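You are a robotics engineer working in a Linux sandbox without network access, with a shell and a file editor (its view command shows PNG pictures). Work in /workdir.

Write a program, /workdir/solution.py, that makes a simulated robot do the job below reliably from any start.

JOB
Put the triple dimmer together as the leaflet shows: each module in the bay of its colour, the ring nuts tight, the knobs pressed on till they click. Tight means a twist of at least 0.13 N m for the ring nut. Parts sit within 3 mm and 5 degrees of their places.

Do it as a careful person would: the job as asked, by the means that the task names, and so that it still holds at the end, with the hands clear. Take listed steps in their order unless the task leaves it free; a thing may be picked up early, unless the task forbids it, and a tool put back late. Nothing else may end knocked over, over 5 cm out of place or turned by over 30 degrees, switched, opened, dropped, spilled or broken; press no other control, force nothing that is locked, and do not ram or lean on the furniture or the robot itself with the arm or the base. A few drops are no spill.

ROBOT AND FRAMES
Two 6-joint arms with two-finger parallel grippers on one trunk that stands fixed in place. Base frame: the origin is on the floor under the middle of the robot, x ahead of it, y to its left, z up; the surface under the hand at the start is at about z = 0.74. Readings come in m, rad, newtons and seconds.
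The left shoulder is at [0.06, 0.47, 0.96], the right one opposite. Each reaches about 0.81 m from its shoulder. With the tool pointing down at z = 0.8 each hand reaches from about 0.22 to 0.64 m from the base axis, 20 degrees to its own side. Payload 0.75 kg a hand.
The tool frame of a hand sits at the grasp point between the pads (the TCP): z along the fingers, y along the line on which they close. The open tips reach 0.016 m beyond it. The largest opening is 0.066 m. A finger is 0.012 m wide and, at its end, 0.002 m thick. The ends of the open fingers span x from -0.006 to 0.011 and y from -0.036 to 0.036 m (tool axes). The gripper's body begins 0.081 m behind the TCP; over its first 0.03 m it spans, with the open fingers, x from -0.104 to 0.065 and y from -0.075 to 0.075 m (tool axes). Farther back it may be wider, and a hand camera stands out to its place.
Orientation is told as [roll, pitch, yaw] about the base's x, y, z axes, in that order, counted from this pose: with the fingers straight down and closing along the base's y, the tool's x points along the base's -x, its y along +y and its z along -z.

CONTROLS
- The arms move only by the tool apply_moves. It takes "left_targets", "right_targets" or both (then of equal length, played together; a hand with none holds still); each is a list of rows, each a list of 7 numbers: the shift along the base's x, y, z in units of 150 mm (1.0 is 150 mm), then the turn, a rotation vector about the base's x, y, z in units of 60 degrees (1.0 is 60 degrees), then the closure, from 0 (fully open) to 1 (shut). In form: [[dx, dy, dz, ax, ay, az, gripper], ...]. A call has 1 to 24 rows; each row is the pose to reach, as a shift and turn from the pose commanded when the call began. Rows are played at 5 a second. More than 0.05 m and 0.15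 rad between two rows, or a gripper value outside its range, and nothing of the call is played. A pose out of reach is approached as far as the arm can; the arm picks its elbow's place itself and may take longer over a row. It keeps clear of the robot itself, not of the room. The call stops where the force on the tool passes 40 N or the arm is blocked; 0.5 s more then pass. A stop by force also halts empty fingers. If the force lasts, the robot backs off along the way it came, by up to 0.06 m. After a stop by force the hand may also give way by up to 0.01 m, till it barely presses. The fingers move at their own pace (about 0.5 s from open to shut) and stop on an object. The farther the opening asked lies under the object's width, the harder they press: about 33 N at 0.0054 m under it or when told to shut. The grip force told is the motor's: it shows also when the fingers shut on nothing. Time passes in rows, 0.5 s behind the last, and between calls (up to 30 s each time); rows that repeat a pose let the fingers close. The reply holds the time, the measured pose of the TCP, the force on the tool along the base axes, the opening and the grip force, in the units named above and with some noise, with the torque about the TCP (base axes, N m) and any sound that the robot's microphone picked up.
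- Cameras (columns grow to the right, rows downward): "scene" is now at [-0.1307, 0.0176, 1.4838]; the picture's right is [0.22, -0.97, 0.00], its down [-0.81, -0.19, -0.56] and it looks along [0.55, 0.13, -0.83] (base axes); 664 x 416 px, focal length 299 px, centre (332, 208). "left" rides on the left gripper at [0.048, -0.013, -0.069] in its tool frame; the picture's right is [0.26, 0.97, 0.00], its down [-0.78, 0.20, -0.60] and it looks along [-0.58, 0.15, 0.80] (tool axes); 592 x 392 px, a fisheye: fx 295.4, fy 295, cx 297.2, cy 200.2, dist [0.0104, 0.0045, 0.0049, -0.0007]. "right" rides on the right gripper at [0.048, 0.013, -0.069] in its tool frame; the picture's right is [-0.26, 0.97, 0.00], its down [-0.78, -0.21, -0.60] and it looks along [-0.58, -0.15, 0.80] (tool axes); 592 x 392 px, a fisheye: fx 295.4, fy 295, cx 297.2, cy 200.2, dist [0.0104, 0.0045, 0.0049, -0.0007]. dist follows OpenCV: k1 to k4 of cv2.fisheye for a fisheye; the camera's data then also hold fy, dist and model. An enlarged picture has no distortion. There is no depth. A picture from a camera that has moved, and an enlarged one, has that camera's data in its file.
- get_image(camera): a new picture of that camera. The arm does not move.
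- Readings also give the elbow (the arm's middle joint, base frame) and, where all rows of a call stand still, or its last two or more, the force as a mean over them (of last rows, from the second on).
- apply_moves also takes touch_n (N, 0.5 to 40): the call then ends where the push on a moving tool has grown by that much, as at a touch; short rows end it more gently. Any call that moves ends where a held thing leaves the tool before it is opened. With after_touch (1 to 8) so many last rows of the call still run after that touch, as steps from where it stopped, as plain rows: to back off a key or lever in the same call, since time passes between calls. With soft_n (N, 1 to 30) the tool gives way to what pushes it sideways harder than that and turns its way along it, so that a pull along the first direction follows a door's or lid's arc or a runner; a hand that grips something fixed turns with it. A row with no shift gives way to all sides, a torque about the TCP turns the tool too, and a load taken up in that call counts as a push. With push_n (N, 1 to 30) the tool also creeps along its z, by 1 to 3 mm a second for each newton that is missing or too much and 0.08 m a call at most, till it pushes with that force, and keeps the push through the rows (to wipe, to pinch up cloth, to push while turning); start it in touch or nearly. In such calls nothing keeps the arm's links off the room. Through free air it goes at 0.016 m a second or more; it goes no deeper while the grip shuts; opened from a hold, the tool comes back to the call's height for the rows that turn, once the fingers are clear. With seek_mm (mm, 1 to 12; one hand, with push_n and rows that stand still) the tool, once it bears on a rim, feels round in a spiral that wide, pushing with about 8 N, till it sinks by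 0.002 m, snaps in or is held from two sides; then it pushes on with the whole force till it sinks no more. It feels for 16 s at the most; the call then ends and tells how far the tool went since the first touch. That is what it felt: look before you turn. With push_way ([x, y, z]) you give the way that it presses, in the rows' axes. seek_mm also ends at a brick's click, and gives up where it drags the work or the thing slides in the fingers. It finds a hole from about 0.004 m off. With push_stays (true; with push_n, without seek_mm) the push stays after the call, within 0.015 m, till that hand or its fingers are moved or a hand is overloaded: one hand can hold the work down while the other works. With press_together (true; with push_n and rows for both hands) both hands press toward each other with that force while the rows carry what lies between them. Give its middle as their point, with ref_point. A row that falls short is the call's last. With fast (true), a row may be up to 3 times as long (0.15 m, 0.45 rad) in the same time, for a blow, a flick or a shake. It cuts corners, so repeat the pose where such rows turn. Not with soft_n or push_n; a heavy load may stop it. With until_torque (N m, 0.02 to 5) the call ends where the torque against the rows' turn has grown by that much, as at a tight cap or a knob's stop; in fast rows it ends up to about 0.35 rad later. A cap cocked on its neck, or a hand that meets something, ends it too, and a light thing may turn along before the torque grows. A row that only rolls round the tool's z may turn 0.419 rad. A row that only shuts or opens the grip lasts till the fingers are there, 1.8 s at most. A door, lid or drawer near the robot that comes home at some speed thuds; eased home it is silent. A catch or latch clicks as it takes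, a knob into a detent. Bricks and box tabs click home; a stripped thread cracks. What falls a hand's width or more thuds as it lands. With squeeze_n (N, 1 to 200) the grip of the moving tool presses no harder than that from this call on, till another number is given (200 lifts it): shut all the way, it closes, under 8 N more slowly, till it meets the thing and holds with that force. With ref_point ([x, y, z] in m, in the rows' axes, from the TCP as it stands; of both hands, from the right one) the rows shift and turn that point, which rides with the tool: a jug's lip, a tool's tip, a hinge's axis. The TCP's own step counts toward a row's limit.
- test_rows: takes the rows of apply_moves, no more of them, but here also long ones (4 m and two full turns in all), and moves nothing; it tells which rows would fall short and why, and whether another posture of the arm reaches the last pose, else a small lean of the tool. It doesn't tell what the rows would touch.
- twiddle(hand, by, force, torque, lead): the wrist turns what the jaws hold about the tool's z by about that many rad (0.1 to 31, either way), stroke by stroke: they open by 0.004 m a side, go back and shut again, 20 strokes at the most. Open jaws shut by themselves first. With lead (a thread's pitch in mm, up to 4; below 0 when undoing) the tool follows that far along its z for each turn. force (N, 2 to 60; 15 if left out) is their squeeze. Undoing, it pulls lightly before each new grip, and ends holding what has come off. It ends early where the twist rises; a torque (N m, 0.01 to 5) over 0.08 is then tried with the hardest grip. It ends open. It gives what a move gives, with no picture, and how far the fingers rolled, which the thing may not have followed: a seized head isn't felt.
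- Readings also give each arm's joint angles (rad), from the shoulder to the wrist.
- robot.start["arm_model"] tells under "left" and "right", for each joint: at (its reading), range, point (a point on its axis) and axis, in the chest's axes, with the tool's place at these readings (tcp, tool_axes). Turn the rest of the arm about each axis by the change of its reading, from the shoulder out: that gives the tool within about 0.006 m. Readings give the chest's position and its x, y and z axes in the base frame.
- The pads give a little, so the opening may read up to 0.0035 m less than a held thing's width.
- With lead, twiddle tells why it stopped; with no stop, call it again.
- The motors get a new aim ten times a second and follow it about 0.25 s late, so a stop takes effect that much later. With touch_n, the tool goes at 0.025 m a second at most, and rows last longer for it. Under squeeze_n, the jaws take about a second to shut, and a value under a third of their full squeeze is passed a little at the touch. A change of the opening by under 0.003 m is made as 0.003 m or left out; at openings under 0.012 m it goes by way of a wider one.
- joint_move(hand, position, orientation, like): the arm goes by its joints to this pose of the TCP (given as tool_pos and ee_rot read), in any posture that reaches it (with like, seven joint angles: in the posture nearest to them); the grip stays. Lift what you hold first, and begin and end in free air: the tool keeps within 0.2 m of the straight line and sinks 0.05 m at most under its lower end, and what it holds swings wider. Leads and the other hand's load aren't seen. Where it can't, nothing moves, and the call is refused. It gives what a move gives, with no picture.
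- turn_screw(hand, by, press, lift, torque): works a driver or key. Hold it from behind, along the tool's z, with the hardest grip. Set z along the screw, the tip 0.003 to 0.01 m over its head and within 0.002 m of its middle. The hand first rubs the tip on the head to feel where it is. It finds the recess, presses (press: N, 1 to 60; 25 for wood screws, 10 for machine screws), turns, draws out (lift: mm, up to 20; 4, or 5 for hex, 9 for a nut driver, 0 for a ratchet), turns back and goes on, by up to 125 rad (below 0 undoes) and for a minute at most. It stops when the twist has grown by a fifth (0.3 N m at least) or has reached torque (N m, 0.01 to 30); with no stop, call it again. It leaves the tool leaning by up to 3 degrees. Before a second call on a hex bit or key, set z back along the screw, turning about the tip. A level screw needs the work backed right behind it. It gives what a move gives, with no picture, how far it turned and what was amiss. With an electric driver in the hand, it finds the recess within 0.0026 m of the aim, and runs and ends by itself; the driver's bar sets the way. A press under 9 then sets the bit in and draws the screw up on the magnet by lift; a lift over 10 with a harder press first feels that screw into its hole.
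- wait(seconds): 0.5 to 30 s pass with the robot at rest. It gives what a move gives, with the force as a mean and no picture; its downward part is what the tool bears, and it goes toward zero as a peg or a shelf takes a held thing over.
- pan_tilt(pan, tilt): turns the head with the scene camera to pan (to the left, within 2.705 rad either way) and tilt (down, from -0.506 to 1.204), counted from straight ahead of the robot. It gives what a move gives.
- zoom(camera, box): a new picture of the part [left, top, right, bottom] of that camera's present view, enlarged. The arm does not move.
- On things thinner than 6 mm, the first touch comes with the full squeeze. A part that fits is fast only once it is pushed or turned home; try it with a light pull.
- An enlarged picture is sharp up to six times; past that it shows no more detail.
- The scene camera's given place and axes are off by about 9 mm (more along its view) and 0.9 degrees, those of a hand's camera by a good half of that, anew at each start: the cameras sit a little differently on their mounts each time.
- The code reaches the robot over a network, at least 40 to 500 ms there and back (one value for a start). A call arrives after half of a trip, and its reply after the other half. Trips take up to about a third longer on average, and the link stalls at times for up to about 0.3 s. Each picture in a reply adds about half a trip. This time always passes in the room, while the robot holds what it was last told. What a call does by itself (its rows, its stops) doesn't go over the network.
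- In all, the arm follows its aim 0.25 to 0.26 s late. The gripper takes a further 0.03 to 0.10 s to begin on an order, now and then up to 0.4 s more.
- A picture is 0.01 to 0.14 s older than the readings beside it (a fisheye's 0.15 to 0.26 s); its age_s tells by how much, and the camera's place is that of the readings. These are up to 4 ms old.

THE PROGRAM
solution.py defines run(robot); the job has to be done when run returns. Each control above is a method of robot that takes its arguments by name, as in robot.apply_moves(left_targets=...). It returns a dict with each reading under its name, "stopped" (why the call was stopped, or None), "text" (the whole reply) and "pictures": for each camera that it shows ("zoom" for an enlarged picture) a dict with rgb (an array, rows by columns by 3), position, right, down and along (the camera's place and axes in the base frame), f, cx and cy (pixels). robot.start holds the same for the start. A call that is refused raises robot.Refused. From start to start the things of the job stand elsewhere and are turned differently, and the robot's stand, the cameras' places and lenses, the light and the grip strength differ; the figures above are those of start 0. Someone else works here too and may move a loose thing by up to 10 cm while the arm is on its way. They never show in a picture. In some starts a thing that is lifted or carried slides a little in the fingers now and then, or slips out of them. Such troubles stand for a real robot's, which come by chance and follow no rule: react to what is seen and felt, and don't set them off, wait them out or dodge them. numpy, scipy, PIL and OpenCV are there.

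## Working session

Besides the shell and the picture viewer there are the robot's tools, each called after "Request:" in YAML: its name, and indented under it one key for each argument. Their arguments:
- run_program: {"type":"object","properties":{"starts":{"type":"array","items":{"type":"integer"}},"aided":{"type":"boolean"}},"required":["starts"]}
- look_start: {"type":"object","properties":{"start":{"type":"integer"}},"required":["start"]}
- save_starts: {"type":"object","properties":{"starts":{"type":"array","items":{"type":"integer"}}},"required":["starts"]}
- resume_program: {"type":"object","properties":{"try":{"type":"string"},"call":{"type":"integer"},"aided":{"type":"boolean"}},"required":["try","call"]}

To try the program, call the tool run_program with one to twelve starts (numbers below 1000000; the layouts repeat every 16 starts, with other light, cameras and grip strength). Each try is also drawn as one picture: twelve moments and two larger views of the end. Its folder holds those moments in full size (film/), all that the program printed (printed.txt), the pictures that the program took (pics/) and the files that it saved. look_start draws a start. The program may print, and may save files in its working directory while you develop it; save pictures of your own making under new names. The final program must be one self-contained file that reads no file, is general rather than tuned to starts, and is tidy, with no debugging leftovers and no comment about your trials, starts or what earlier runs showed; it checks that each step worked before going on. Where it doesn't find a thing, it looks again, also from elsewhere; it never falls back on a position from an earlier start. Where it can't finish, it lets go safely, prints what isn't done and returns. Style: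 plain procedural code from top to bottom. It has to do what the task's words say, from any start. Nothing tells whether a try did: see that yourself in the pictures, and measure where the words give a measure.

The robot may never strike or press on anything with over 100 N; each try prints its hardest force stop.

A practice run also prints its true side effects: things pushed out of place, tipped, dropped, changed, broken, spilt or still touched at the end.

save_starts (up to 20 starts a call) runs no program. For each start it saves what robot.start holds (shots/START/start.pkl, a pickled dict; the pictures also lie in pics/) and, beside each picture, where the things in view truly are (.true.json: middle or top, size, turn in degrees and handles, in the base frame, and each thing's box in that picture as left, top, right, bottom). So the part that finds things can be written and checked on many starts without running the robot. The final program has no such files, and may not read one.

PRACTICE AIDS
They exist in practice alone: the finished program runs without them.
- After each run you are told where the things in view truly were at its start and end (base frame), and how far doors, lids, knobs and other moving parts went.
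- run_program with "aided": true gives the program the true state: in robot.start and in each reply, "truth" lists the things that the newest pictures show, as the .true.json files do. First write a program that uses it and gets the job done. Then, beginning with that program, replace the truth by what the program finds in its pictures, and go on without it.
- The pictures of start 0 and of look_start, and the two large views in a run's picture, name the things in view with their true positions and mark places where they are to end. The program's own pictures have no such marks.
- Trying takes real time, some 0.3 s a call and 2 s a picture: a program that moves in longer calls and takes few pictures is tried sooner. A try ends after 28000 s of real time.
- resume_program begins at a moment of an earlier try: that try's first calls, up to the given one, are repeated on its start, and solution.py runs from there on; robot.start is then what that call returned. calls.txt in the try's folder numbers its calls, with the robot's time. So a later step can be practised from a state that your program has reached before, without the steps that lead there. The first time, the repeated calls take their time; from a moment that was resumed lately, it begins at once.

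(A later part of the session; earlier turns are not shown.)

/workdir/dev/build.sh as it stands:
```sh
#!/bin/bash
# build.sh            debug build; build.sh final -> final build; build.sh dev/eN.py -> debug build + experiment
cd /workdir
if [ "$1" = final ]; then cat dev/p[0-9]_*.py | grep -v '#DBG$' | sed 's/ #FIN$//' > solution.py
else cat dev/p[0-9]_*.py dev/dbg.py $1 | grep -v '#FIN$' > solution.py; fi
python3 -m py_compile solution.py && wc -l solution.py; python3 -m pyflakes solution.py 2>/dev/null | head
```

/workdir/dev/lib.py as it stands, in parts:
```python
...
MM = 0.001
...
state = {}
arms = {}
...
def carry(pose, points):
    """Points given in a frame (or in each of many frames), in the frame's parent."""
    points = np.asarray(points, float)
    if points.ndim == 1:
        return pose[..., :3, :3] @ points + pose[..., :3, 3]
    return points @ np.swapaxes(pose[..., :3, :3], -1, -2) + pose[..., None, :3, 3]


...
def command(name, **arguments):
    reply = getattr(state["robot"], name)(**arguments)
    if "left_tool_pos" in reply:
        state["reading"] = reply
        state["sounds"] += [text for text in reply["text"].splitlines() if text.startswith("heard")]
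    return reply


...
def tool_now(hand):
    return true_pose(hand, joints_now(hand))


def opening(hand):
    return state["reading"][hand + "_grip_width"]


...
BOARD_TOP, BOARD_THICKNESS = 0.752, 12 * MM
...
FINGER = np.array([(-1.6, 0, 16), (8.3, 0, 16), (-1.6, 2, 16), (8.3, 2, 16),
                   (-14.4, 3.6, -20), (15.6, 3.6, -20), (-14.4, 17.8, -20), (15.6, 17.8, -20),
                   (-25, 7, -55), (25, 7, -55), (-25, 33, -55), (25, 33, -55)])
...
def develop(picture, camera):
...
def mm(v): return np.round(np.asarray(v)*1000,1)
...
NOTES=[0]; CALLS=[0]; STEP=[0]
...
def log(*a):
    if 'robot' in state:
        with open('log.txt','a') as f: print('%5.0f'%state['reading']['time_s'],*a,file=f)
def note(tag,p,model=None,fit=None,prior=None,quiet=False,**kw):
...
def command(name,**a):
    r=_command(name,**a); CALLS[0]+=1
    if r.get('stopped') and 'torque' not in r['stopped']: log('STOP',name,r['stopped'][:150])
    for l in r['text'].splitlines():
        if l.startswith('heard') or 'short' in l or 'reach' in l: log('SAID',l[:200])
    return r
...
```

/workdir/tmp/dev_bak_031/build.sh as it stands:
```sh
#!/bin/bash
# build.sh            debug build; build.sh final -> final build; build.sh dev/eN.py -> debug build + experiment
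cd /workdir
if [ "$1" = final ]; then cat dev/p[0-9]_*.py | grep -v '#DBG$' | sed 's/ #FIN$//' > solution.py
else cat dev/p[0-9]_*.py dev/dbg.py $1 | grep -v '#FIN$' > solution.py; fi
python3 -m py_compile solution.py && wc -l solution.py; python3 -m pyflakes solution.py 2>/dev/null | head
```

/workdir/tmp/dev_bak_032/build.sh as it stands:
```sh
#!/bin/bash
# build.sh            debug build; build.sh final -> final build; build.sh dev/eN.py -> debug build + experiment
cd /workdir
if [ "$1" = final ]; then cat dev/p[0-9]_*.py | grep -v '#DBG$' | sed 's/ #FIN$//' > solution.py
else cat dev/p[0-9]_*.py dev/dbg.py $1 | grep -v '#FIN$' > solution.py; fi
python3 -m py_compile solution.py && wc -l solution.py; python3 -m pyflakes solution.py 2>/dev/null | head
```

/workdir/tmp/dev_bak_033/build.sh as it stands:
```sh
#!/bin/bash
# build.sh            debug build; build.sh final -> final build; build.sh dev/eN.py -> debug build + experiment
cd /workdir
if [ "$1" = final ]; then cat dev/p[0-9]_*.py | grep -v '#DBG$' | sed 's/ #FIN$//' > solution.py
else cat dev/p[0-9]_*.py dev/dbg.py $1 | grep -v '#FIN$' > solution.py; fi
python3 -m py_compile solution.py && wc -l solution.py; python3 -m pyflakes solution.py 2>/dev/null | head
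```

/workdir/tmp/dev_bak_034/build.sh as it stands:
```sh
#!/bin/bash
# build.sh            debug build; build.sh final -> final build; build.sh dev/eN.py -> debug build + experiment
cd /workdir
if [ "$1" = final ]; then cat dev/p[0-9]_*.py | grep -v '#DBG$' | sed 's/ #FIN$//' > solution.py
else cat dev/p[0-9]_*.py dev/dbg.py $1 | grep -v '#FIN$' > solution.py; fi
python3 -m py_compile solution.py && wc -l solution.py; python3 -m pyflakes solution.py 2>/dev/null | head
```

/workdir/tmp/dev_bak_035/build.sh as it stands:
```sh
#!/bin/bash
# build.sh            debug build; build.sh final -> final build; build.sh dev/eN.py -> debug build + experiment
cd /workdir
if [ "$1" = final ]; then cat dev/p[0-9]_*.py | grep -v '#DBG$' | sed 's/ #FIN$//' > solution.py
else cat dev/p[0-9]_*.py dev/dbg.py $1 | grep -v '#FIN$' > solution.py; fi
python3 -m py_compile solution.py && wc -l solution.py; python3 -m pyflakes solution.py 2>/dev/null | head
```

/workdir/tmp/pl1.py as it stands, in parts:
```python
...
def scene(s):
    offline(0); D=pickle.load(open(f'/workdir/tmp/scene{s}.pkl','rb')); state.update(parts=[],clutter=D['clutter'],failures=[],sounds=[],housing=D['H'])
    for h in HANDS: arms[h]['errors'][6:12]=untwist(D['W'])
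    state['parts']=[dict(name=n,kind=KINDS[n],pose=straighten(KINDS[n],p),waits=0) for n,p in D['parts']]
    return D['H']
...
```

Request:
run_program:
  starts: [2000,2001,2002,2003,2004,2005,2006,2007,2008,2009,2010,2011]

```text
start 2000: the program ran to its end; ended at 2093 s after 946 calls; force stops 0; side effects: none; picture: runs/035_start2000/film.png
truly, at the start (base frame, m): blue dimmer module middle [0.246, 0.187, 0.753], turned 3.0 degrees; red dimmer module middle [0.543, 0.08, 0.778], turned -127.0 degrees; green dimmer module middle [0.498, 0.312, 0.773], turned -27.0 degrees; insulating shield middle [0.395, -0.255, 0.762], turned -90.0 degrees; brass face plate middle [0.495, -0.255, 0.762], turned -90.0 degrees; ring nut middle [0.551, -0.001, 0.756], turned -134.0 degrees; ring nut middle [0.445, 0.132, 0.756], turned -15.0 degrees; ring nut middle [0.575, 0.283, 0.756], turned -86.0 degrees; brass knob middle [0.497, 0.163, 0.764], turned -170.0 degrees; brass knob middle [0.622, 0.22, 0.754], turned -90.0 degrees; brass knob middle [0.369, 0.254, 0.764], turned -150.0 degrees; dimmer housing middle [0.43, -0.03, 0.767], turned -90.0 degrees; dimmer board middle [0.44, -0.03, 0.75], turned -90.0 degrees; grey t-shirt middle [0.403, 0.498, 0.781], its own corners (two of the hem, then the upper outer ends) [[0.534, 0.497, 0.743], [0.387, 0.474, 0.742], [0.5, 0.602, 0.741], [0.488, 0.431, 0.741]], the middle of its top edge [0.273, 0.523, 0.747], 13% lying open; leaflet middle [0.732, -0.145, 0.873], turned -92.0 degrees
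truly, at the end (base frame, m): blue dimmer module middle [0.429, 0.019, 0.783], turned -91.0 degrees; red dimmer module middle [0.429, -0.031, 0.783], turned -91.0 degrees; green dimmer module middle [0.43, -0.081, 0.783], turned -90.0 degrees; insulating shield middle [0.429, -0.03, 0.783], turned 90.0 degrees; brass face plate middle [0.429, -0.03, 0.786], turned -90.0 degrees; ring nut middle [0.429, -0.031, 0.792], turned -80.0 degrees; ring nut middle [0.429, 0.019, 0.792], turned -29.0 degrees; ring nut middle [0.43, -0.081, 0.792], turned -152.0 degrees; brass knob middle [0.429, 0.019, 0.801], turned 175.0 degrees; brass knob middle [0.43, -0.081, 0.801], turned -163.0 degrees; brass knob middle [0.429, -0.031, 0.801], turned 91.0 degrees; grey t-shirt middle [0.403, 0.498, 0.781], its own corners (two of the hem, then the upper outer ends) [[0.534, 0.497, 0.743], [0.387, 0.474, 0.742], [0.5, 0.602, 0.741], [0.488, 0.431, 0.741]], the middle of its top edge [0.273, 0.523, 0.747], 13% lying open
The dimmer is put together.

start 2001: the program ran to its end; ended at 1761 s after 891 calls; force stops 0; side effects: none; picture: runs/035_start2001/film.png
truly, at the start (base frame, m): blue dimmer module middle [0.611, 0.279, 0.773], turned -81.0 degrees; red dimmer module middle [0.391, 0.254, 0.778], turned -110.0 degrees; green dimmer module middle [0.569, 0.101, 0.778], turned -131.0 degrees; insulating shield middle [0.395, -0.205, 0.762], turned -90.0 degrees; brass face plate middle [0.495, -0.205, 0.762], turned -90.0 degrees; ring nut middle [0.575, 0.321, 0.756], turned -84.0 degrees; ring nut middle [0.373, 0.153, 0.756], turned -103.0 degrees; ring nut middle [0.563, 0.16, 0.756], turned 124.0 degrees; brass knob middle [0.445, 0.178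, 0.764], turned -85.0 degrees; brass knob middle [0.584, 0.017, 0.764], turned 4.0 degrees; brass knob middle [0.306, -0.11, 0.764], turned 168.0 degrees; dimmer housing middle [0.43, 0.02, 0.767], turned -90.0 degrees; dimmer board middle [0.44, 0.02, 0.75], turned -90.0 degrees; grey t-shirt middle [0.402, 0.548, 0.781], its own corners (two of the hem, then the upper outer ends) [[0.534, 0.547, 0.743], [0.387, 0.524, 0.742], [0.499, 0.653, 0.741], [0.487, 0.482, 0.741]], the middle of its top edge [0.273, 0.573, 0.747], 13% lying open; leaflet middle [0.736, 0.03, 0.873], turned -90.0 degrees
truly, at the end (base frame, m): blue dimmer module middle [0.429, 0.071, 0.783], turned -91.0 degrees; red dimmer module middle [0.429, 0.021, 0.783], turned -91.0 degrees; insulating shield middle [0.429, 0.02, 0.783], turned 89.0 degrees; brass face plate middle [0.429, 0.02, 0.786], turned -91.0 degrees; ring nut middle [0.429, -0.029, 0.792], turned -84.0 degrees; ring nut middle [0.429, 0.071, 0.792], turned -42.0 degrees; ring nut middle [0.429, 0.021, 0.792], turned 154.0 degrees; brass knob middle [0.429, 0.071, 0.801], turned -58.0 degrees; brass knob middle [0.429, 0.021, 0.801], turned -41.0 degrees; brass knob middle [0.429, -0.029, 0.801], turned 173.0 degrees; grey t-shirt middle [0.402, 0.548, 0.781], its own corners (two of the hem, then the upper outer ends) [[0.534, 0.547, 0.743], [0.387, 0.524, 0.742], [0.499, 0.653, 0.741], [0.487, 0.482, 0.741]], the middle of its top edge [0.273, 0.573, 0.747], 13% lying open
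The dimmer is put together.

start 2002: the program ran to its end; ended at 2365 s after 1062 calls; force stops 0; side effects: none; picture: runs/035_start2002/film.png
truly, at the start (base frame, m): blue dimmer module middle [0.613, 0.254, 0.778], turned 82.0 degrees; red dimmer module middle [0.506, 0.247, 0.778], turned -152.0 degrees; green dimmer module middle [0.574, 0.071, 0.778], turned -50.0 degrees; insulating shield middle [0.445, -0.205, 0.762], turned -90.0 degrees; brass face plate middle [0.545, -0.205, 0.762], turned -90.0 degrees; ring nut middle [0.377, 0.352, 0.75], turned -178.0 degrees; ring nut middle [0.543, -0.022, 0.756], turned 52.0 degrees; ring nut middle [0.452, 0.184, 0.756], turned 114.0 degrees; brass knob middle [0.398, 0.164, 0.764], turned 135.0 degrees; brass knob middle [0.5, 0.368, 0.754], turned -6.0 degrees; brass knob middle [0.341, 0.23, 0.764], turned 29.0 degrees; dimmer housing middle [0.48, 0.02, 0.767], turned -90.0 degrees; dimmer board middle [0.49, 0.02, 0.75], turned -90.0 degrees; grey t-shirt middle [0.453, 0.548, 0.781], its own corners (two of the hem, then the upper outer ends) [[0.584, 0.547, 0.743], [0.437, 0.524, 0.742], [0.55, 0.652, 0.741], [0.538, 0.481, 0.741]], the middle of its top edge [0.323, 0.573, 0.747], 13% lying open
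truly, at the end (base frame, m): blue dimmer module middle [0.48, 0.07, 0.783], turned 89.0 degrees; red dimmer module middle [0.48, 0.02, 0.783], turned -91.0 degrees; green dimmer module middle [0.48, -0.03, 0.783], turned -91.0 degrees; insulating shield middle [0.479, 0.02, 0.783], turned -90.0 degrees; brass face plate middle [0.479, 0.02, 0.786], turned -90.0 degrees; ring nut middle [0.48, -0.03, 0.792], turned -168.0 degrees; ring nut middle [0.48, 0.07, 0.792], turned 137.0 degrees; brass knob middle [0.48, 0.07, 0.801], turned 137.0 degrees; brass knob middle [0.48, 0.02, 0.801], turned -134.0 degrees; brass knob middle [0.48, -0.03, 0.801], turned 105.0 degrees; grey t-shirt middle [0.453, 0.548, 0.781], its own corners (two of the hem, then the upper outer ends) [[0.584, 0.547, 0.743], [0.437, 0.524, 0.742], [0.55, 0.652, 0.741], [0.538, 0.481, 0.741]], the middle of its top edge [0.323, 0.573, 0.747], 13% lying open
The dimmer is put together.

start 2003: the program ran to its end; ended at 1924 s after 902 calls; force stops 0; side effects: none; picture: runs/035_start2003/film.png
truly, at the start (base frame, m): blue dimmer module middle [0.308, 0.093, 0.778], turned 31.0 degrees; red dimmer module middle [0.462, 0.087, 0.778], turned -86.0 degrees; green dimmer module middle [0.514, 0.332, 0.753], turned -178.0 degrees; insulating shield middle [0.395, -0.255, 0.762], turned -90.0 degrees; brass face plate middle [0.495, -0.255, 0.762], turned -90.0 degrees; ring nut middle [0.574, 0.234, 0.756], turned -170.0 degrees; ring nut middle [0.578, 0.013, 0.756], turned -163.0 degrees; ring nut middle [0.573, 0.115, 0.756], turned 95.0 degrees; brass knob middle [0.549, 0.074, 0.764], turned -174.0 degrees; brass knob middle [0.309, 0.354, 0.752], turned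 -41.0 degrees; brass knob middle [0.545, 0.159, 0.764], turned -92.0 degrees; dimmer housing middle [0.43, -0.03, 0.767], turned -90.0 degrees; dimmer board middle [0.44, -0.03, 0.75], turned -90.0 degrees; grey t-shirt middle [0.403, 0.498, 0.781], its own corners (two of the hem, then the upper outer ends) [[0.534, 0.497, 0.743], [0.387, 0.474, 0.742], [0.5, 0.602, 0.741], [0.488, 0.431, 0.741]], the middle of its top edge [0.273, 0.523, 0.747], 13% lying open; leaflet middle [0.737, 0.042, 0.873], turned -97.0 degrees
truly, at the end (base frame, m): blue dimmer module middle [0.429, 0.02, 0.783], turned 90.0 degrees; red dimmer module middle [0.429, -0.03, 0.783], turned -90.0 degrees; green dimmer module middle [0.43, -0.08, 0.783], turned -90.0 degrees; insulating shield middle [0.429, -0.03, 0.783], turned 90.0 degrees; brass face plate middle [0.429, -0.03, 0.786], turned -90.0 degrees; ring nut middle [0.43, -0.08, 0.792], turned -145.0 degrees; ring nut middle [0.429, -0.03, 0.792], turned 167.0 degrees; brass knob middle [0.429, 0.02, 0.801], turned -174.0 degrees; brass knob middle [0.43, -0.08, 0.801], turned 124.0 degrees; brass knob middle [0.429, -0.03, 0.801], turned -126.0 degrees; grey t-shirt middle [0.403, 0.498, 0.781], its own corners (two of the hem, then the upper outer ends) [[0.534, 0.497, 0.743], [0.387, 0.474, 0.742], [0.5, 0.602, 0.741], [0.488, 0.431, 0.741]], the middle of its top edge [0.273, 0.523, 0.747], 13% lying open
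The dimmer is put together.

start 2004: the program ran to its end; ended at 1565 s after 784 calls; force stops 0; side effects: none; picture: runs/035_start2004/film.png
truly, at the start (base frame, m): blue dimmer module middle [0.368, 0.137, 0.778], turned 69.0 degrees; red dimmer module middle [0.462, 0.12, 0.778], turned -17.0 degrees; green dimmer module middle [0.544, 0.268, 0.778], turned -77.0 degrees; insulating shield middle [0.395, -0.255, 0.762], turned -90.0 degrees; brass face plate middle [0.495, -0.255, 0.762], turned -90.0 degrees; ring nut middle [0.458, 0.284, 0.756], turned -102.0 degrees; ring nut middle [0.464, 0.216, 0.756], turned -164.0 degrees; ring nut middle [0.309, 0.299, 0.75], turned 165.0 degrees; brass knob middle [0.312, 0.235, 0.764], turned -81.0 degrees; brass knob middle [0.305, 0.141, 0.764], turned 95.0 degrees; brass knob middle [0.526, 0.036, 0.764], turned -149.0 degrees; dimmer housing middle [0.43, -0.03, 0.767], turned -90.0 degrees; dimmer board middle [0.44, -0.03, 0.75], turned -90.0 degrees; grey t-shirt middle [0.402, 0.498, 0.781], its own corners (two of the hem, then the upper outer ends) [[0.534, 0.497, 0.743], [0.387, 0.474, 0.742], [0.499, 0.603, 0.741], [0.487, 0.432, 0.741]], the middle of its top edge [0.273, 0.523, 0.747], 13% lying open; leaflet middle [0.736, 0.053, 0.873], turned -96.0 degrees
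truly, at the end (base frame, m): blue dimmer module middle [0.43, 0.02, 0.783], turned 89.0 degrees; red dimmer module middle [0.43, -0.03, 0.783], turned -91.0 degrees; green dimmer module middle [0.43, -0.079, 0.783], turned -90.0 degrees; insulating shield middle [0.429, -0.029, 0.783], turned 90.0 degrees; brass face plate middle [0.43, -0.029, 0.786], turned -89.0 degrees; ring nut middle [0.43, -0.03, 0.792], turned -164.0 degrees; ring nut middle [0.43, 0.02, 0.792], turned -64.0 degrees; ring nut middle [0.43, -0.079, 0.792], turned 50.0 degrees; brass knob middle [0.43, -0.079, 0.801], turned -5.0 degrees; brass knob middle [0.43, -0.03, 0.801], turned -85.0 degrees; brass knob middle [0.43, 0.02, 0.801], turned -150.0 degrees; grey t-shirt middle [0.402, 0.498, 0.781], its own corners (two of the hem, then the upper outer ends) [[0.534, 0.497, 0.743], [0.387, 0.474, 0.742], [0.499, 0.603, 0.741], [0.487, 0.432, 0.741]], the middle of its top edge [0.273, 0.523, 0.747], 13% lying open; primer spray can middle [-0.045, 0.738, 0.987], turned -16.0 degrees
The dimmer is put together.

start 2005: the program ran to its end; ended at 1831 s after 875 calls; force stops 0; side effects: none; picture: runs/035_start2005/film.png
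truly, at the start (base frame, m): blue dimmer module middle [0.313, 0.186, 0.778], turned -63.0 degrees; red dimmer module middle [0.554, -0.067, 0.778], turned -9.0 degrees; green dimmer module middle [0.575, 0.252, 0.778], turned -19.0 degrees; insulating shield middle [0.395, -0.255, 0.762], turned -90.0 degrees; brass face plate middle [0.495, -0.255, 0.762], turned -90.0 degrees; ring nut middle [0.479, 0.154, 0.756], turned -46.0 degrees; ring nut middle [0.551, 0.149, 0.756], turned 77.0 degrees; ring nut middle [0.562, 0.067, 0.756], turned -144.0 degrees; brass knob middle [0.436, 0.173, 0.764], turned -93.0 degrees; brass knob middle [0.566, 0.004, 0.764], turned 5.0 degrees; brass knob middle [0.264, 0.117, 0.754], turned 89.0 degrees; dimmer housing middle [0.43, -0.03, 0.767], turned -90.0 degrees; dimmer board middle [0.44, -0.03, 0.75], turned -90.0 degrees; grey t-shirt middle [0.402, 0.498, 0.781], its own corners (two of the hem, then the upper outer ends) [[0.534, 0.497, 0.743], [0.387, 0.474, 0.742], [0.499, 0.603, 0.741], [0.487, 0.432, 0.741]], the middle of its top edge [0.273, 0.523, 0.747], 13% lying open
truly, at the end (base frame, m): blue dimmer module middle [0.429, 0.02, 0.783], turned 89.0 degrees; green dimmer module middle [0.429, -0.08, 0.783], turned -91.0 degrees; insulating shield middle [0.429, -0.03, 0.783], turned -90.0 degrees; brass face plate middle [0.429, -0.03, 0.786], turned -90.0 degrees; ring nut middle [0.429, 0.02, 0.792], turned -4.0 degrees; ring nut middle [0.429, -0.03, 0.792], turned 104.0 degrees; ring nut middle [0.429, -0.08, 0.792], turned -141.0 degrees; brass knob middle [0.429, 0.02, 0.801], turned -94.0 degrees; brass knob middle [0.429, -0.03, 0.801], turned -26.0 degrees; brass knob middle [0.429, -0.08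, 0.801], turned -90.0 degrees; grey t-shirt middle [0.402, 0.498, 0.781], its own corners (two of the hem, then the upper outer ends) [[0.534, 0.497, 0.743], [0.387, 0.474, 0.742], [0.499, 0.603, 0.741], [0.487, 0.432, 0.741]], the middle of its top edge [0.273, 0.523, 0.747], 13% lying open
The dimmer is put together.

start 2006: the program ran to its end; ended at 2178 s after 1078 calls; force stops 0; side effects: none; picture: runs/035_start2006/film.png
truly, at the start (base frame, m): blue dimmer module middle [0.644, 0.201, 0.778], turned 178.0 degrees; red dimmer module middle [0.676, 0.064, 0.778], turned -174.0 degrees; green dimmer module middle [0.581, 0.388, 0.753], turned 2.0 degrees; insulating shield middle [0.495, -0.205, 0.762], turned -90.0 degrees; brass face plate middle [0.595, -0.205, 0.762], turned -90.0 degrees; ring nut middle [0.58, 0.19, 0.756], turned 156.0 degrees; ring nut middle [0.512, 0.2, 0.756], turned 172.0 degrees; ring nut middle [0.589, 0.139, 0.756], turned 102.0 degrees; brass knob middle [0.362, 0.236, 0.754], turned -86.0 degrees; brass knob middle [0.581, 0.266, 0.764], turned 4.0 degrees; brass knob middle [0.512, 0.159, 0.764], turned 175.0 degrees; dimmer housing middle [0.53, 0.02, 0.767], turned -90.0 degrees; dimmer board middle [0.54, 0.02, 0.75], turned -90.0 degrees
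truly, at the end (base frame, m): blue dimmer module middle [0.529, 0.07, 0.783], turned 90.0 degrees; red dimmer module middle [0.53, 0.02, 0.783], turned -91.0 degrees; green dimmer module middle [0.529, -0.03, 0.783], turned 90.0 degrees; insulating shield middle [0.529, 0.02, 0.783], turned -90.0 degrees; brass face plate middle [0.529, 0.02, 0.786], turned -90.0 degrees; ring nut middle [0.529, -0.03, 0.792], turned 63.0 degrees; ring nut middle [0.529, 0.07, 0.792], turned -100.0 degrees; ring nut middle [0.53, 0.02, 0.792], turned 120.0 degrees; brass knob middle [0.529, -0.03, 0.801], turned 19.0 degrees; brass knob middle [0.53, 0.02, 0.801], turned -73.0 degrees; brass knob middle [0.529, 0.07, 0.801], turned -144.0 degrees; grey t-shirt middle [0.503, 0.548, 0.781], its own corners (two of the hem, then the upper outer ends) [[0.634, 0.547, 0.743], [0.487, 0.524, 0.742], [0.6, 0.652, 0.741], [0.588, 0.481, 0.741]], the middle of its top edge [0.373, 0.573, 0.747], 13% lying open; primer spray can middle [0.055, 0.788, 0.987], turned -16.0 degrees; lid middle [0.055, 0.788, 1.07], turned -16.0 degrees
The dimmer is put together.

start 2007: the program ran to its end; ended at 1811 s after 806 calls; force stops 0; side effects: none; picture: runs/035_start2007/film.png
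truly, at the start (base frame, m): blue dimmer module middle [0.505, 0.029, 0.778], turned 64.0 degrees; red dimmer module middle [0.421, 0.091, 0.778], turned -102.0 degrees; green dimmer module middle [0.313, 0.129, 0.778], turned 48.0 degrees; insulating shield middle [0.395, -0.255, 0.762], turned -90.0 degrees; brass face plate middle [0.495, -0.255, 0.762], turned -90.0 degrees; ring nut middle [0.367, 0.253, 0.756], turned -164.0 degrees; ring nut middle [0.327, 0.216, 0.756], turned 160.0 degrees; ring nut middle [0.487, 0.075, 0.756], turned 108.0 degrees; brass knob middle [0.508, 0.196, 0.764], turned 75.0 degrees; brass knob middle [0.517, -0.05, 0.764], turned -58.0 degrees; brass knob middle [0.56, 0.09, 0.764], turned -82.0 degrees; dimmer housing middle [0.43, -0.03, 0.767], turned -90.0 degrees; dimmer board middle [0.44, -0.03, 0.75], turned -90.0 degrees; grey t-shirt middle [0.403, 0.498, 0.781], its own corners (two of the hem, then the upper outer ends) [[0.534, 0.497, 0.743], [0.387, 0.474, 0.742], [0.5, 0.602, 0.741], [0.488, 0.431, 0.741]], the middle of its top edge [0.273, 0.523, 0.747], 13% lying open
truly, at the end (base frame, m): blue dimmer module middle [0.429, 0.021, 0.783], turned 90.0 degrees; red dimmer module middle [0.429, -0.029, 0.783], turned -91.0 degrees; green dimmer module middle [0.43, -0.079, 0.783], turned 89.0 degrees; insulating shield middle [0.429, -0.029, 0.783], turned 91.0 degrees; brass face plate middle [0.429, -0.03, 0.786], turned -90.0 degrees; ring nut middle [0.429, -0.029, 0.792], turned -174.0 degrees; ring nut middle [0.43, -0.079, 0.792], turned 70.0 degrees; ring nut middle [0.429, 0.021, 0.792], turned 107.0 degrees; brass knob middle [0.429, 0.021, 0.801], turned 60.0 degrees; brass knob middle [0.43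, -0.079, 0.801], turned -58.0 degrees; brass knob middle [0.429, -0.029, 0.801], turned -112.0 degrees; grey t-shirt middle [0.403, 0.498, 0.781], its own corners (two of the hem, then the upper outer ends) [[0.534, 0.497, 0.743], [0.387, 0.474, 0.742], [0.5, 0.602, 0.741], [0.488, 0.431, 0.741]], the middle of its top edge [0.273, 0.523, 0.747], 13% lying open
The dimmer is put together.

start 2008: the program ran to its end; ended at 2184 s after 1089 calls; force stops 0; side effects: none; picture: runs/035_start2008/film.png
truly, at the start (base frame, m): blue dimmer module middle [0.655, 0.156, 0.778], turned 100.0 degrees; red dimmer module middle [0.447, 0.231, 0.778], turned -76.0 degrees; green dimmer module middle [0.572, 0.276, 0.778], turned 178.0 degrees; insulating shield middle [0.495, -0.255, 0.762], turned -90.0 degrees; brass face plate middle [0.595, -0.255, 0.762], turned -90.0 degrees; ring nut middle [0.416, 0.186, 0.756], turned 73.0 degrees; ring nut middle [0.616, 0.301, 0.744], turned -21.0 degrees; ring nut middle [0.626, -0.125, 0.756], turned 73.0 degrees; brass knob middle [0.518, 0.254, 0.764], turned -65.0 degrees; brass knob middle [0.504, 0.19, 0.764], turned 69.0 degrees; brass knob middle [0.433, 0.139, 0.764], turned -69.0 degrees; dimmer housing middle [0.53, -0.03, 0.767], turned -90.0 degrees; dimmer board middle [0.54, -0.03, 0.75], turned -90.0 degrees; grey t-shirt middle [0.503, 0.498, 0.781], its own corners (two of the hem, then the upper outer ends) [[0.634, 0.497, 0.743], [0.487, 0.474, 0.742], [0.6, 0.602, 0.741], [0.588, 0.431, 0.741]], the middle of its top edge [0.373, 0.523, 0.747], 13% lying open
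truly, at the end (base frame, m): blue dimmer module middle [0.529, 0.019, 0.783], turned 90.0 degrees; red dimmer module middle [0.529, -0.03, 0.783], turned 89.0 degrees; green dimmer module middle [0.529, -0.08, 0.783], turned 90.0 degrees; insulating shield middle [0.529, -0.03, 0.783], turned -89.0 degrees; brass face plate middle [0.529, -0.03, 0.786], turned -89.0 degrees; ring nut middle [0.529, -0.03, 0.792], turned 123.0 degrees; ring nut middle [0.529, 0.019, 0.792], turned 77.0 degrees; brass knob middle [0.529, 0.019, 0.801], turned -19.0 degrees; brass knob middle [0.529, -0.08, 0.801], turned -101.0 degrees; brass knob middle [0.529, -0.03, 0.801], turned -170.0 degrees; grey t-shirt middle [0.503, 0.498, 0.781], its own corners (two of the hem, then the upper outer ends) [[0.634, 0.497, 0.743], [0.487, 0.474, 0.742], [0.6, 0.602, 0.741], [0.588, 0.431, 0.741]], the middle of its top edge [0.373, 0.523, 0.747], 13% lying open
The dimmer is put together.

start 2009: the program ran to its end; ended at 1904 s after 944 calls; force stops 0; side effects: none; picture: runs/035_start2009/film.png
truly, at the start (base frame, m): blue dimmer module middle [0.291, 0.208, 0.778], turned -21.0 degrees; red dimmer module middle [0.371, 0.239, 0.778], turned -37.0 degrees; green dimmer module middle [0.453, 0.337, 0.753], turned -138.0 degrees; insulating shield middle [0.395, -0.255, 0.762], turned -90.0 degrees; brass face plate middle [0.495, -0.255, 0.762], turned -90.0 degrees; ring nut middle [0.293, 0.299, 0.749], turned 122.0 degrees; ring nut middle [0.445, 0.129, 0.756], turned 100.0 degrees; ring nut middle [0.559, 0.004, 0.756], turned -101.0 degrees; brass knob middle [0.538, 0.242, 0.764], turned 47.0 degrees; brass knob middle [0.491, 0.011,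 0.764], turned -67.0 degrees; brass knob middle [0.4, 0.109, 0.764], turned -91.0 degrees; dimmer housing middle [0.43, -0.03, 0.767], turned -90.0 degrees; dimmer board middle [0.44, -0.03, 0.75], turned -90.0 degrees; grey t-shirt middle [0.403, 0.498, 0.781], its own corners (two of the hem, then the upper outer ends) [[0.534, 0.497, 0.743], [0.387, 0.474, 0.742], [0.5, 0.602, 0.741], [0.488, 0.431, 0.741]], the middle of its top edge [0.273, 0.523, 0.747], 13% lying open; leaflet middle [0.746, -0.07, 0.873], turned -81.0 degrees
truly, at the end (base frame, m): blue dimmer module middle [0.429, 0.021, 0.783], turned 90.0 degrees; red dimmer module middle [0.429, -0.029, 0.783], turned 90.0 degrees; green dimmer module middle [0.429, -0.079, 0.783], turned 89.0 degrees; insulating shield middle [0.429, -0.029, 0.783], turned -90.0 degrees; brass face plate middle [0.429, -0.029, 0.786], turned -90.0 degrees; ring nut middle [0.429, -0.079, 0.792], turned 159.0 degrees; ring nut middle [0.429, 0.021, 0.792], turned 100.0 degrees; ring nut middle [0.429, -0.029, 0.792], turned -19.0 degrees; brass knob middle [0.429, -0.029, 0.801], turned -32.0 degrees; brass knob middle [0.429, -0.079, 0.801], turned -61.0 degrees; brass knob middle [0.429, 0.021, 0.801], turned -47.0 degrees; grey t-shirt middle [0.403, 0.498, 0.781], its own corners (two of the hem, then the upper outer ends) [[0.534, 0.497, 0.743], [0.387, 0.474, 0.742], [0.5, 0.602, 0.741], [0.488, 0.431, 0.741]], the middle of its top edge [0.273, 0.523, 0.747], 13% lying open
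The dimmer is put together.

start 2010: the program ran to its end; ended at 1961 s after 880 calls; force stops 0; side effects: none; picture: runs/035_start2010/film.png
truly, at the start (base frame, m): blue dimmer module middle [0.497, -0.082, 0.778], turned 41.0 degrees; red dimmer module middle [0.473, 0.116, 0.778], turned 178.0 degrees; green dimmer module middle [0.302, 0.177, 0.778], turned -5.0 degrees; insulating shield middle [0.395, -0.255, 0.762], turned -90.0 degrees; brass face plate middle [0.495, -0.255, 0.762], turned -90.0 degrees; ring nut middle [0.487, 0.297, 0.75], turned 117.0 degrees; ring nut middle [0.436, 0.232, 0.756], turned -107.0 degrees; ring nut middle [0.368, 0.207, 0.756], turned -79.0 degrees; brass knob middle [0.61, 0.032, 0.754], turned 94.0 degrees; brass knob middle [0.548, 0.086, 0.764], turned -26.0 degrees; brass knob middle [0.384, 0.13, 0.764], turned -134.0 degrees; dimmer housing middle [0.43, -0.03, 0.767], turned -90.0 degrees; dimmer board middle [0.44, -0.03, 0.75], turned -90.0 degrees
truly, at the end (base frame, m): blue dimmer module middle [0.429, 0.02, 0.783], turned 90.0 degrees; red dimmer module middle [0.429, -0.029, 0.783], turned 90.0 degrees; green dimmer module middle [0.43, -0.079, 0.783], turned 89.0 degrees; insulating shield middle [0.429, -0.029, 0.783], turned 91.0 degrees; brass face plate middle [0.429, -0.029, 0.786], turned -90.0 degrees; ring nut middle [0.43, -0.079, 0.792], turned -10.0 degrees; ring nut middle [0.429, 0.02, 0.792], turned -113.0 degrees; ring nut middle [0.429, -0.029, 0.792], turned 23.0 degrees; brass knob middle [0.43, -0.079, 0.801], turned 17.0 degrees; brass knob middle [0.429, -0.029, 0.801], turned -41.0 degrees; brass knob middle [0.429, 0.02, 0.801], turned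 -134.0 degrees; grey t-shirt middle [0.402, 0.498, 0.781], its own corners (two of the hem, then the upper outer ends) [[0.534, 0.497, 0.743], [0.387, 0.474, 0.742], [0.499, 0.603, 0.741], [0.487, 0.432, 0.741]], the middle of its top edge [0.273, 0.523, 0.747], 13% lying open
The dimmer is put together.

start 2011: the program ran to its end; ended at 1730 s after 843 calls; force stops 0; side effects: none; picture: runs/035_start2011/film.png
truly, at the start (base frame, m): blue dimmer module middle [0.503, 0.338, 0.753], turned 162.0 degrees; red dimmer module middle [0.475, 0.11, 0.778], turned 175.0 degrees; green dimmer module middle [0.549, 0.311, 0.773], turned -12.0 degrees; insulating shield middle [0.395, -0.255, 0.762], turned -90.0 degrees; brass face plate middle [0.495, -0.255, 0.762], turned -90.0 degrees; ring nut middle [0.539, 0.238, 0.756], turned 166.0 degrees; ring nut middle [0.507, 0.166, 0.756], turned 133.0 degrees; ring nut middle [0.582, -0.13, 0.756], turned -126.0 degrees; brass knob middle [0.427, 0.138, 0.764], turned 115.0 degrees; brass knob middle [0.534, 0.061, 0.764], turned -168.0 degrees; brass knob middle [0.33, 0.252, 0.764], turned 1.0 degrees; grey t-shirt middle [0.403, 0.498, 0.781], its own corners (two of the hem, then the upper outer ends) [[0.534, 0.497, 0.743], [0.387, 0.474, 0.742], [0.5, 0.602, 0.741], [0.488, 0.431, 0.741]], the middle of its top edge [0.273, 0.523, 0.747], 13% lying open; dimmer housing middle [0.43, -0.03, 0.767], turned -90.0 degrees; dimmer board middle [0.44, -0.03, 0.75], turned -90.0 degrees
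truly, at the end (base frame, m): blue dimmer module middle [0.429, 0.021, 0.783], turned -90.0 degrees; red dimmer module middle [0.429, -0.029, 0.783], turned 90.0 degrees; green dimmer module middle [0.429, -0.079, 0.783], turned -91.0 degrees; insulating shield middle [0.428, -0.029, 0.783], turned -90.0 degrees; brass face plate middle [0.429, -0.029, 0.786], turned -89.0 degrees; ring nut middle [0.429, -0.029, 0.792], turned -157.0 degrees; ring nut middle [0.429, 0.021, 0.792], turned 166.0 degrees; ring nut middle [0.429, -0.079, 0.792], turned -45.0 degrees; brass knob middle [0.429, 0.021, 0.801], turned 102.0 degrees; brass knob middle [0.429, -0.029, 0.801], turned 176.0 degrees; brass knob middle [0.429, -0.079, 0.801], turned -148.0 degrees; grey t-shirt middle [0.403, 0.498, 0.781], its own corners (two of the hem, then the upper outer ends) [[0.534, 0.497, 0.743], [0.387, 0.474, 0.742], [0.5, 0.602, 0.741], [0.488, 0.431, 0.741]], the middle of its top edge [0.273, 0.523, 0.747], 13% lying open
The dimmer is put together.
```

```bash
cd /workdir; for d in runs/035_*; do echo $d $(cat $d/printed.txt | tr '\n' '|' | cut -c1-200) scene=$(ls $d/pics | grep -c "scene.png"); done; head -5 runs/035_start2002/calls.txt; ls runs/035_start2002/film
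```

```text
runs/035_start2000 The dimmer is put together.| scene=5
runs/035_start2001 The dimmer is put together.| scene=7
runs/035_start2002 The dimmer is put together.| scene=8
runs/035_start2003 The dimmer is put together.| scene=4
runs/035_start2004 The dimmer is put together.| scene=3
runs/035_start2005 The dimmer is put together.| scene=4
runs/035_start2006 The dimmer is put together.| scene=4
runs/035_start2007 The dimmer is put together.| scene=3
runs/035_start2008 The dimmer is put together.| scene=4
runs/035_start2009 The dimmer is put together.| scene=5
runs/035_start2010 The dimmer is put together.| scene=4
runs/035_start2011 The dimmer is put together.| scene=4
1 4.5 s apply_moves
2 9.1 s apply_moves
3 9.3 s get_image
4 13.7 s zoom
5 15.2 s get_image
00_0s.png
01_54s.png
02_131s.png
03_227s.png
04_359s.png
05_544s.png
06_823s.png
07_1019s.png
08_1254s.png
09_1499s.png
10_2047s.png
11_2365s.png
```

View /workdir/runs/035_start2002/film.png

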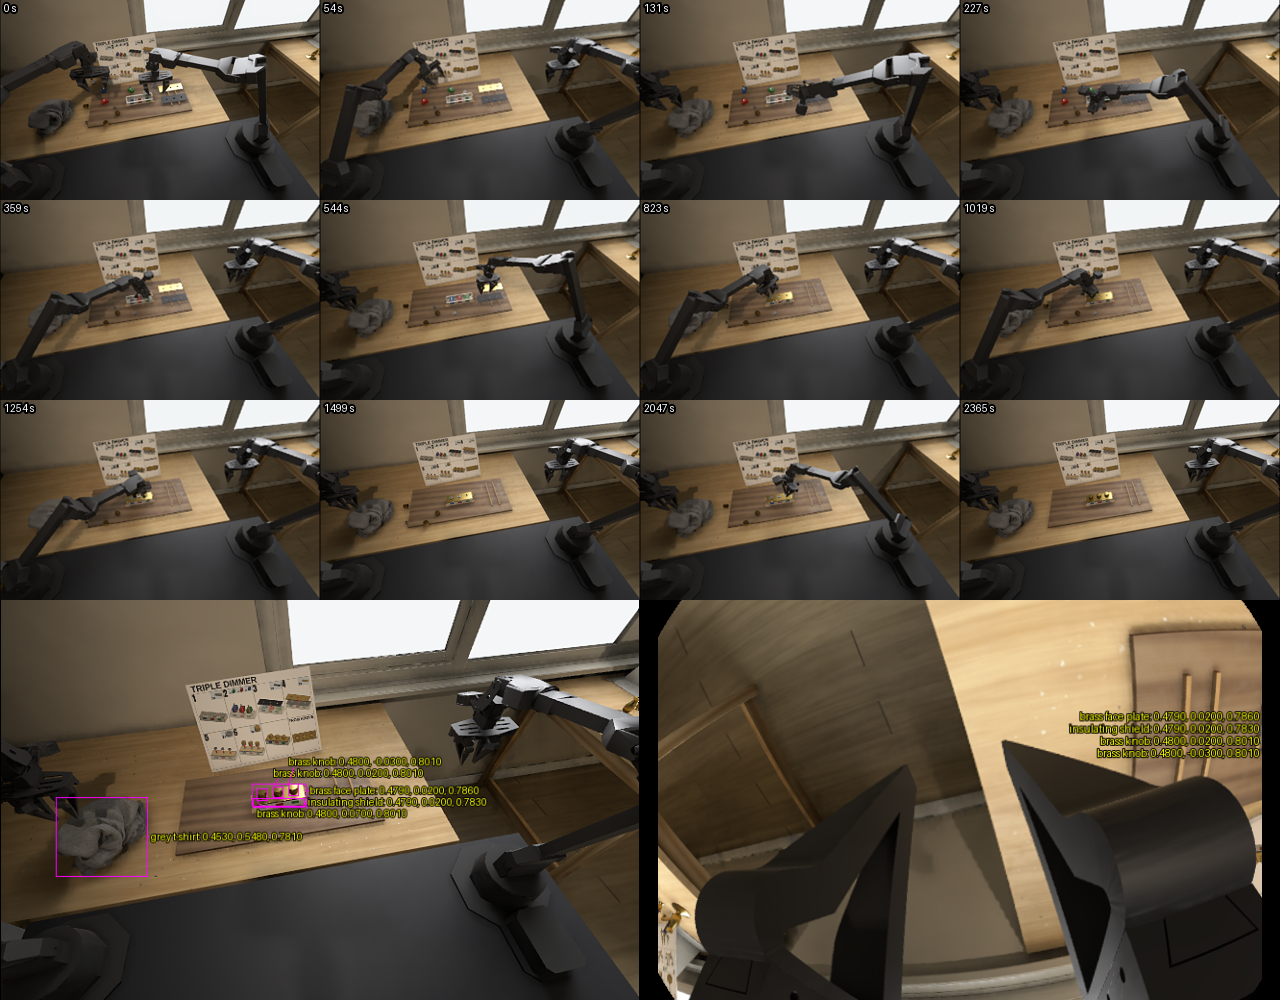

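```bash
cd /workdir; cat > tmp/setb.py <<'E'
import sys,glob,os,cv2,numpy as np
ims=[]
for d in sorted(glob.glob('/workdir/runs/%s_*'%sys.argv[1])):
    fs=sorted((f for f in os.listdir(d+'/pics') if f.endswith('png')),key=lambda f:int(f.split('_')[0]))
    sc=[i for i,f in enumerate(fs) if 'scene' in f][3:]
    for i in sc:
        im=cv2.imread(d+'/pics/'+fs[i-1]); im=cv2.resize(im,(220,220),interpolation=cv2.INTER_AREA)
        cv2.putText(im,d[-4:]+' '+fs[i-1][:-9]+'>'+fs[i][:-10],(3,14),0,.5,(0,255,255),1,cv2.LINE_AA); ims.append(im)
while len(ims)%6: ims.append(ims[0]*0)
cv2.imwrite('/workdir/tmp/m.png',np.vstack([np.hstack(ims[i:i+6]) for i in range(0,len(ims),6)]))
E
python3 tmp/setb.py 035
```

```text
(no output)
```

View /workdir/tmp/m.png

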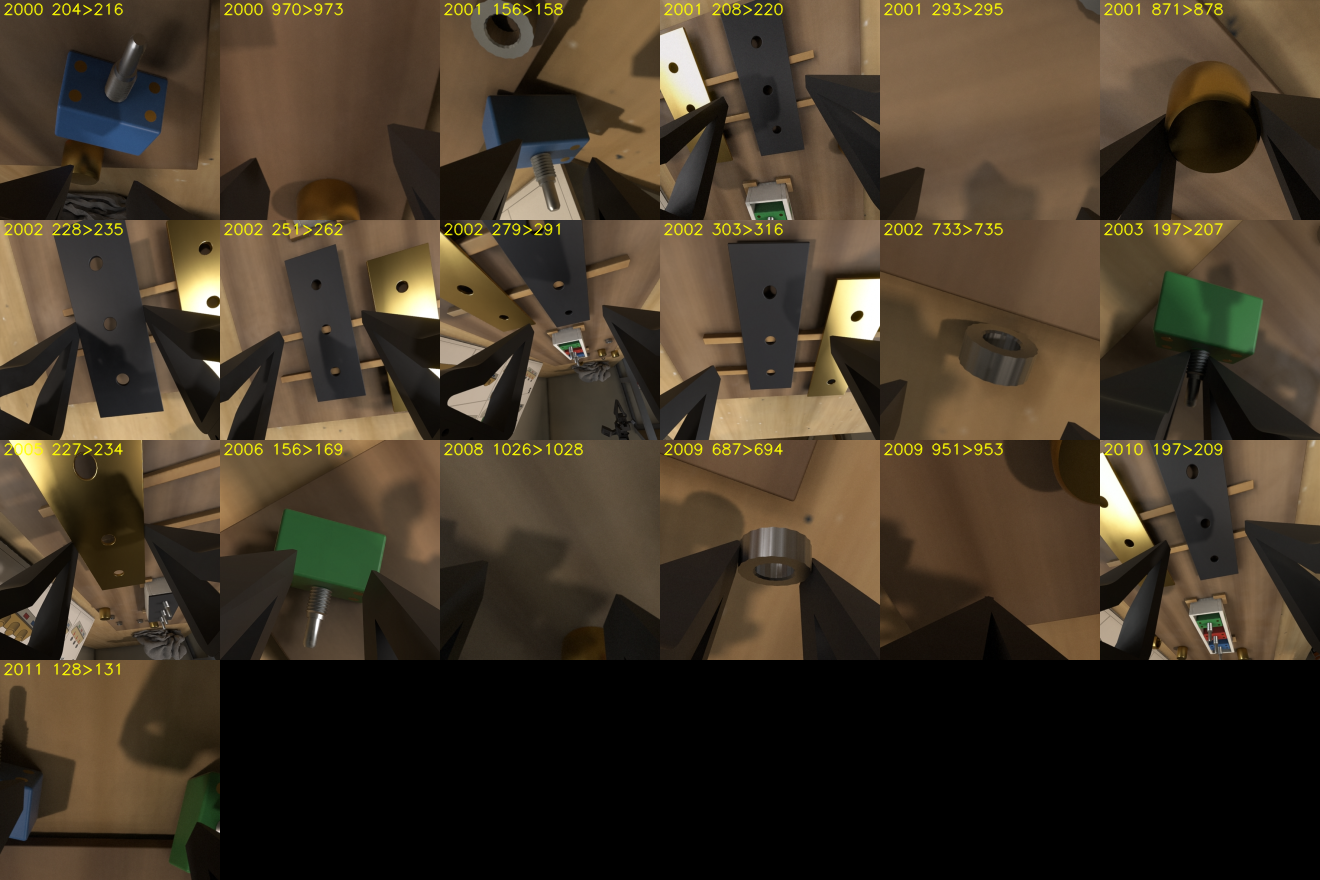

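```bash
cd /workdir; sed -n 222,316p runs/035_start2002/calls.txt | awk '{printf "%s:%s:%s ", $1,$2,substr($4,1,4)}'; echo; grep -h -A9 "PLAN \(shield\|face plate\)" runs/033_start1000/log.txt | cut -c1-140 | head -60
```

```text
222:513.5:appl 223:513.8:get_ 224:514.1:zoom 225:515.4:zoom 226:517.1:zoom 227:518.3:zoom 228:518.6:zoom 229:519.0:zoom 230:519.3:zoom 231:528.5:appl 232:528.7:zoom 233:533.2:appl 234:537.4:appl 235:537.6:zoom 236:540.0:appl 237:544.5:appl 238:548.8:appl 239:549.1:zoom 240:551.3:appl 241:552.9:appl 242:554.2:appl 243:555.6:appl 244:557.3:appl 245:558.9:appl 246:560.4:appl 247:561.8:appl 248:563.9:appl 249:567.2:appl 250:570.6:appl 251:570.9:get_ 252:571.2:zoom 253:573.0:zoom 254:574.8:zoom 255:576.0:zoom 256:576.4:zoom 257:576.7:zoom 258:577.0:zoom 259:586.2:appl 260:586.4:zoom 261:590.9:appl 262:595.0:appl 263:595.2:zoom 264:600.6:appl 265:605.1:appl 266:609.4:appl 267:611.1:appl 268:612.8:appl 269:613.9:appl 270:615.3:appl 271:618.7:appl 272:622.0:appl 273:624.2:appl 274:629.5:appl 275:629.9:get_ 276:630.2:zoom 277:631.8:zoom 278:633.8:zoom 279:635.0:zoom 280:635.4:zoom 281:635.8:zoom 282:636.1:zoom 283:645.0:appl 284:645.3:zoom 285:649.9:appl 286:650.2:zoom 287:652.5:appl 288:657.3:appl 289:657.6:zoom 290:660.1:appl 291:662.1:appl 292:663.8:appl 293:665.1:appl 294:666.4:wait 295:668.4:appl 296:668.6:zoom 297:673.9:appl 298:674.1:zoom 299:675.8:appl 300:677.0:appl 301:678.3:appl 302:679.6:appl 303:680.8:appl 304:682.1:appl 305:683.5:appl 306:685.2:appl 307:685.4:zoom 308:690.5:appl 309:690.7:zoom 310:695.4:appl 311:695.7:zoom 312:698.2:appl 313:702.5:appl 314:706.7:appl 315:711.0:appl 316:711.3:zoom 
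  401 PLAN shield right final w58 lean 30>30 cost 2.0 to [0, 0, 29] tilt 0
  407    #57 again shield q 0.84 [ 0.  -0.3  0.4] [-0.  -0.2 -0.1]
  410     down 22 [-0.6  0.8 -0.3] 
  411     down 8 [-1.4  0.3 -0.6] 
  412     down -0.0 [1.  0.5 0.1] 
  415   grip 57.3 18.4
  416    #58 again shield q 0.84 [ 0.1 -0.   0. ] [-0.2 -0.2 -0.1]
  421    #59 again shield q 0.80 [0.  0.  0.1] [-0.  -0.   0.1]
  423     down 37 [1.4 2.2 3.2] 
  424     down 31 [-0.5  0.2 -0.9] 
--
  441 PLAN face plate right final w58 lean 30>30 cost 2.1 to [0, 0, 32] tilt 0
  448    #63 again face plate q 0.83 [0.2 0.2 0.3] [-0.6 -0.1  0.1]
  450     down 22 [ 0.8 -0.3  1.4] 
  451     down 8 [ 1.8 -0.4  2.2] 
  452     down -0.0 [ 2.1 -0.4  1.7] 
  454     down 16.0 [ 0.1 -0.4 -1.9] 
  455     down -0.0 [-0.3 -0.5  0.4] 
  458   grip 57.7 30.8
  459    #64 again face plate q 0.81 [ 1.3 -0.4  1.1] [ 0.1 -0.4 -0.1]
  463 STOP apply_moves stopped in row 14 (right hand): the held thing left the tool; the commanded pose is now the measured one
--
  565 PLAN face plate NONE
  565 DRAG face plate right [46, -104, 34] [-111, -95, 16] lean 20.0
  578     down 22 [ 0.  -0.4 -0.1] 
  580     down 8 [-1.6 -1.2 -2.1] 
  581     down 3 [-0.  -0.6 -0.5] 
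  582     down -4 [2.1 0.3 3.4] 
  588   dragged [-89, -101, 31] [7.0, -0.8, 9.9]
  590 SETBACK
  599    #85 housing q 0.85 [ 0.3  0.2 -0. ] [ 0.   0.  -0.3]
  599    #86 face plate 1.00 q 0.95 
--
  622 PLAN face plate right final w58 lean 33>30 cost 4.0 to [0, 0, 32] tilt 0
  636    #93 again face plate q 0.85 [-0.2 -0.2 -0.5] [-1.  -0.6  0. ]
  639     down 22 [ 0.5 -1.   0.5] 
  640     down 8 [1.  0.1 0. ] 
  641     down -1.0 [1.  0.5 0.6] 
  644   grip 57.7 30.2
  646 STOP apply_moves stopped in row 4 (right hand): the held thing left the tool; the commanded pose is now the measured one
  647   LOST face plate 0.0
  650 SETBACK
  658    #94 housing q 0.85 [ 0.3  0.1 -0. ] [ 0.   0.  -0.3]
--
  682 PLAN face plate right final w58 lean 33>30 cost 4.0 to [0, 0, 32] tilt 0
  697    #102 again face plate q 0.86 [-0.5 -0.  -0.1] [-0.5 -0.1 -0.1]
  699     down 22 [0.3 0.5 0.4] 
  701     down 8 [0.6 0.5 0.7] 
  702     down -1.0 [-0.1 -1.  -0.2] 
  704   grip 57.7 31.0
  706    #103 again face plate q 0.80 [ 0.7 -0.5  0.2] [-0.5  0.9 -0.1]
  708 STOP apply_moves stopped in row 4 (right hand): the held thing left the tool; the commanded pose is now the measured one
  708   go_to missed right [-70.7 -92.8 -47. ] [-62.5   5.7 107.8] ['stopped in row 4 (right hand): the held thing left the tool; the comman
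  710   LOST face plate 0.0
--
  744 PLAN face plate right final w58 lean 33>30 cost 4.0 to [0, 0, 32] tilt 0
  759    #112 again face plate q 0.85 [-0.1 -0.2  0.5] [-0.4 -0.2 -0.1]
  761     down 22 [ 1.1 -0.8  0.4] 
  762     down 8 [0.9 0.3 1. ] 
  764     down -1.0 [1.  0.  0.2] 
```

```bash
cd /workdir; cat > dev/e11.py <<'E'


_fit_all, _grip, _still_held = fit_all, grip, still_held


def fit_all(names):
    return True if names[0] in ("nut", "knob") else _fit_all(names)


def make_room():
    pass


def plate_truth(tag, hand):
    reply = command("get_image", camera=hand)
    picture = develop(reply["pictures"][hand], hand)
    note(tag, picture, quiet=True)
    tool = tool_now(hand)
    tips = np.vstack([carry(tool, FINGER[:2] * MM * (1, side, 1) + (0, side * opening(hand) / 2, 0)) for side in (-1, 1)])
    log("   ", tag, "#%d" % (NOTES[0] - 1), "w", mm(opening(hand)), "tip z", mm(tips[:, 2] - BOARD_TOP),
        [(t["name"][-6:], mm(np.array(t["centre"]) - state["TH"]).tolist(), t["yaw"], t["tilt"]) for t in reply["truth"] if t["name"][-5:] in ("hield", "plate")])


def grip(hand, width, squeeze):
    if width > 0.05:
        plate_truth("before", hand)
    result = _grip(hand, width, squeeze)
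    if width > 0.05:
        plate_truth("gripped", hand)
    return result


def still_held(hand):
    if arms[hand]["held"]["width"] > 0.05:
        plate_truth("held?", hand)
    return _still_held(hand)
E
dev/build.sh dev/e11.py
```

```text
1943 solution.py
```

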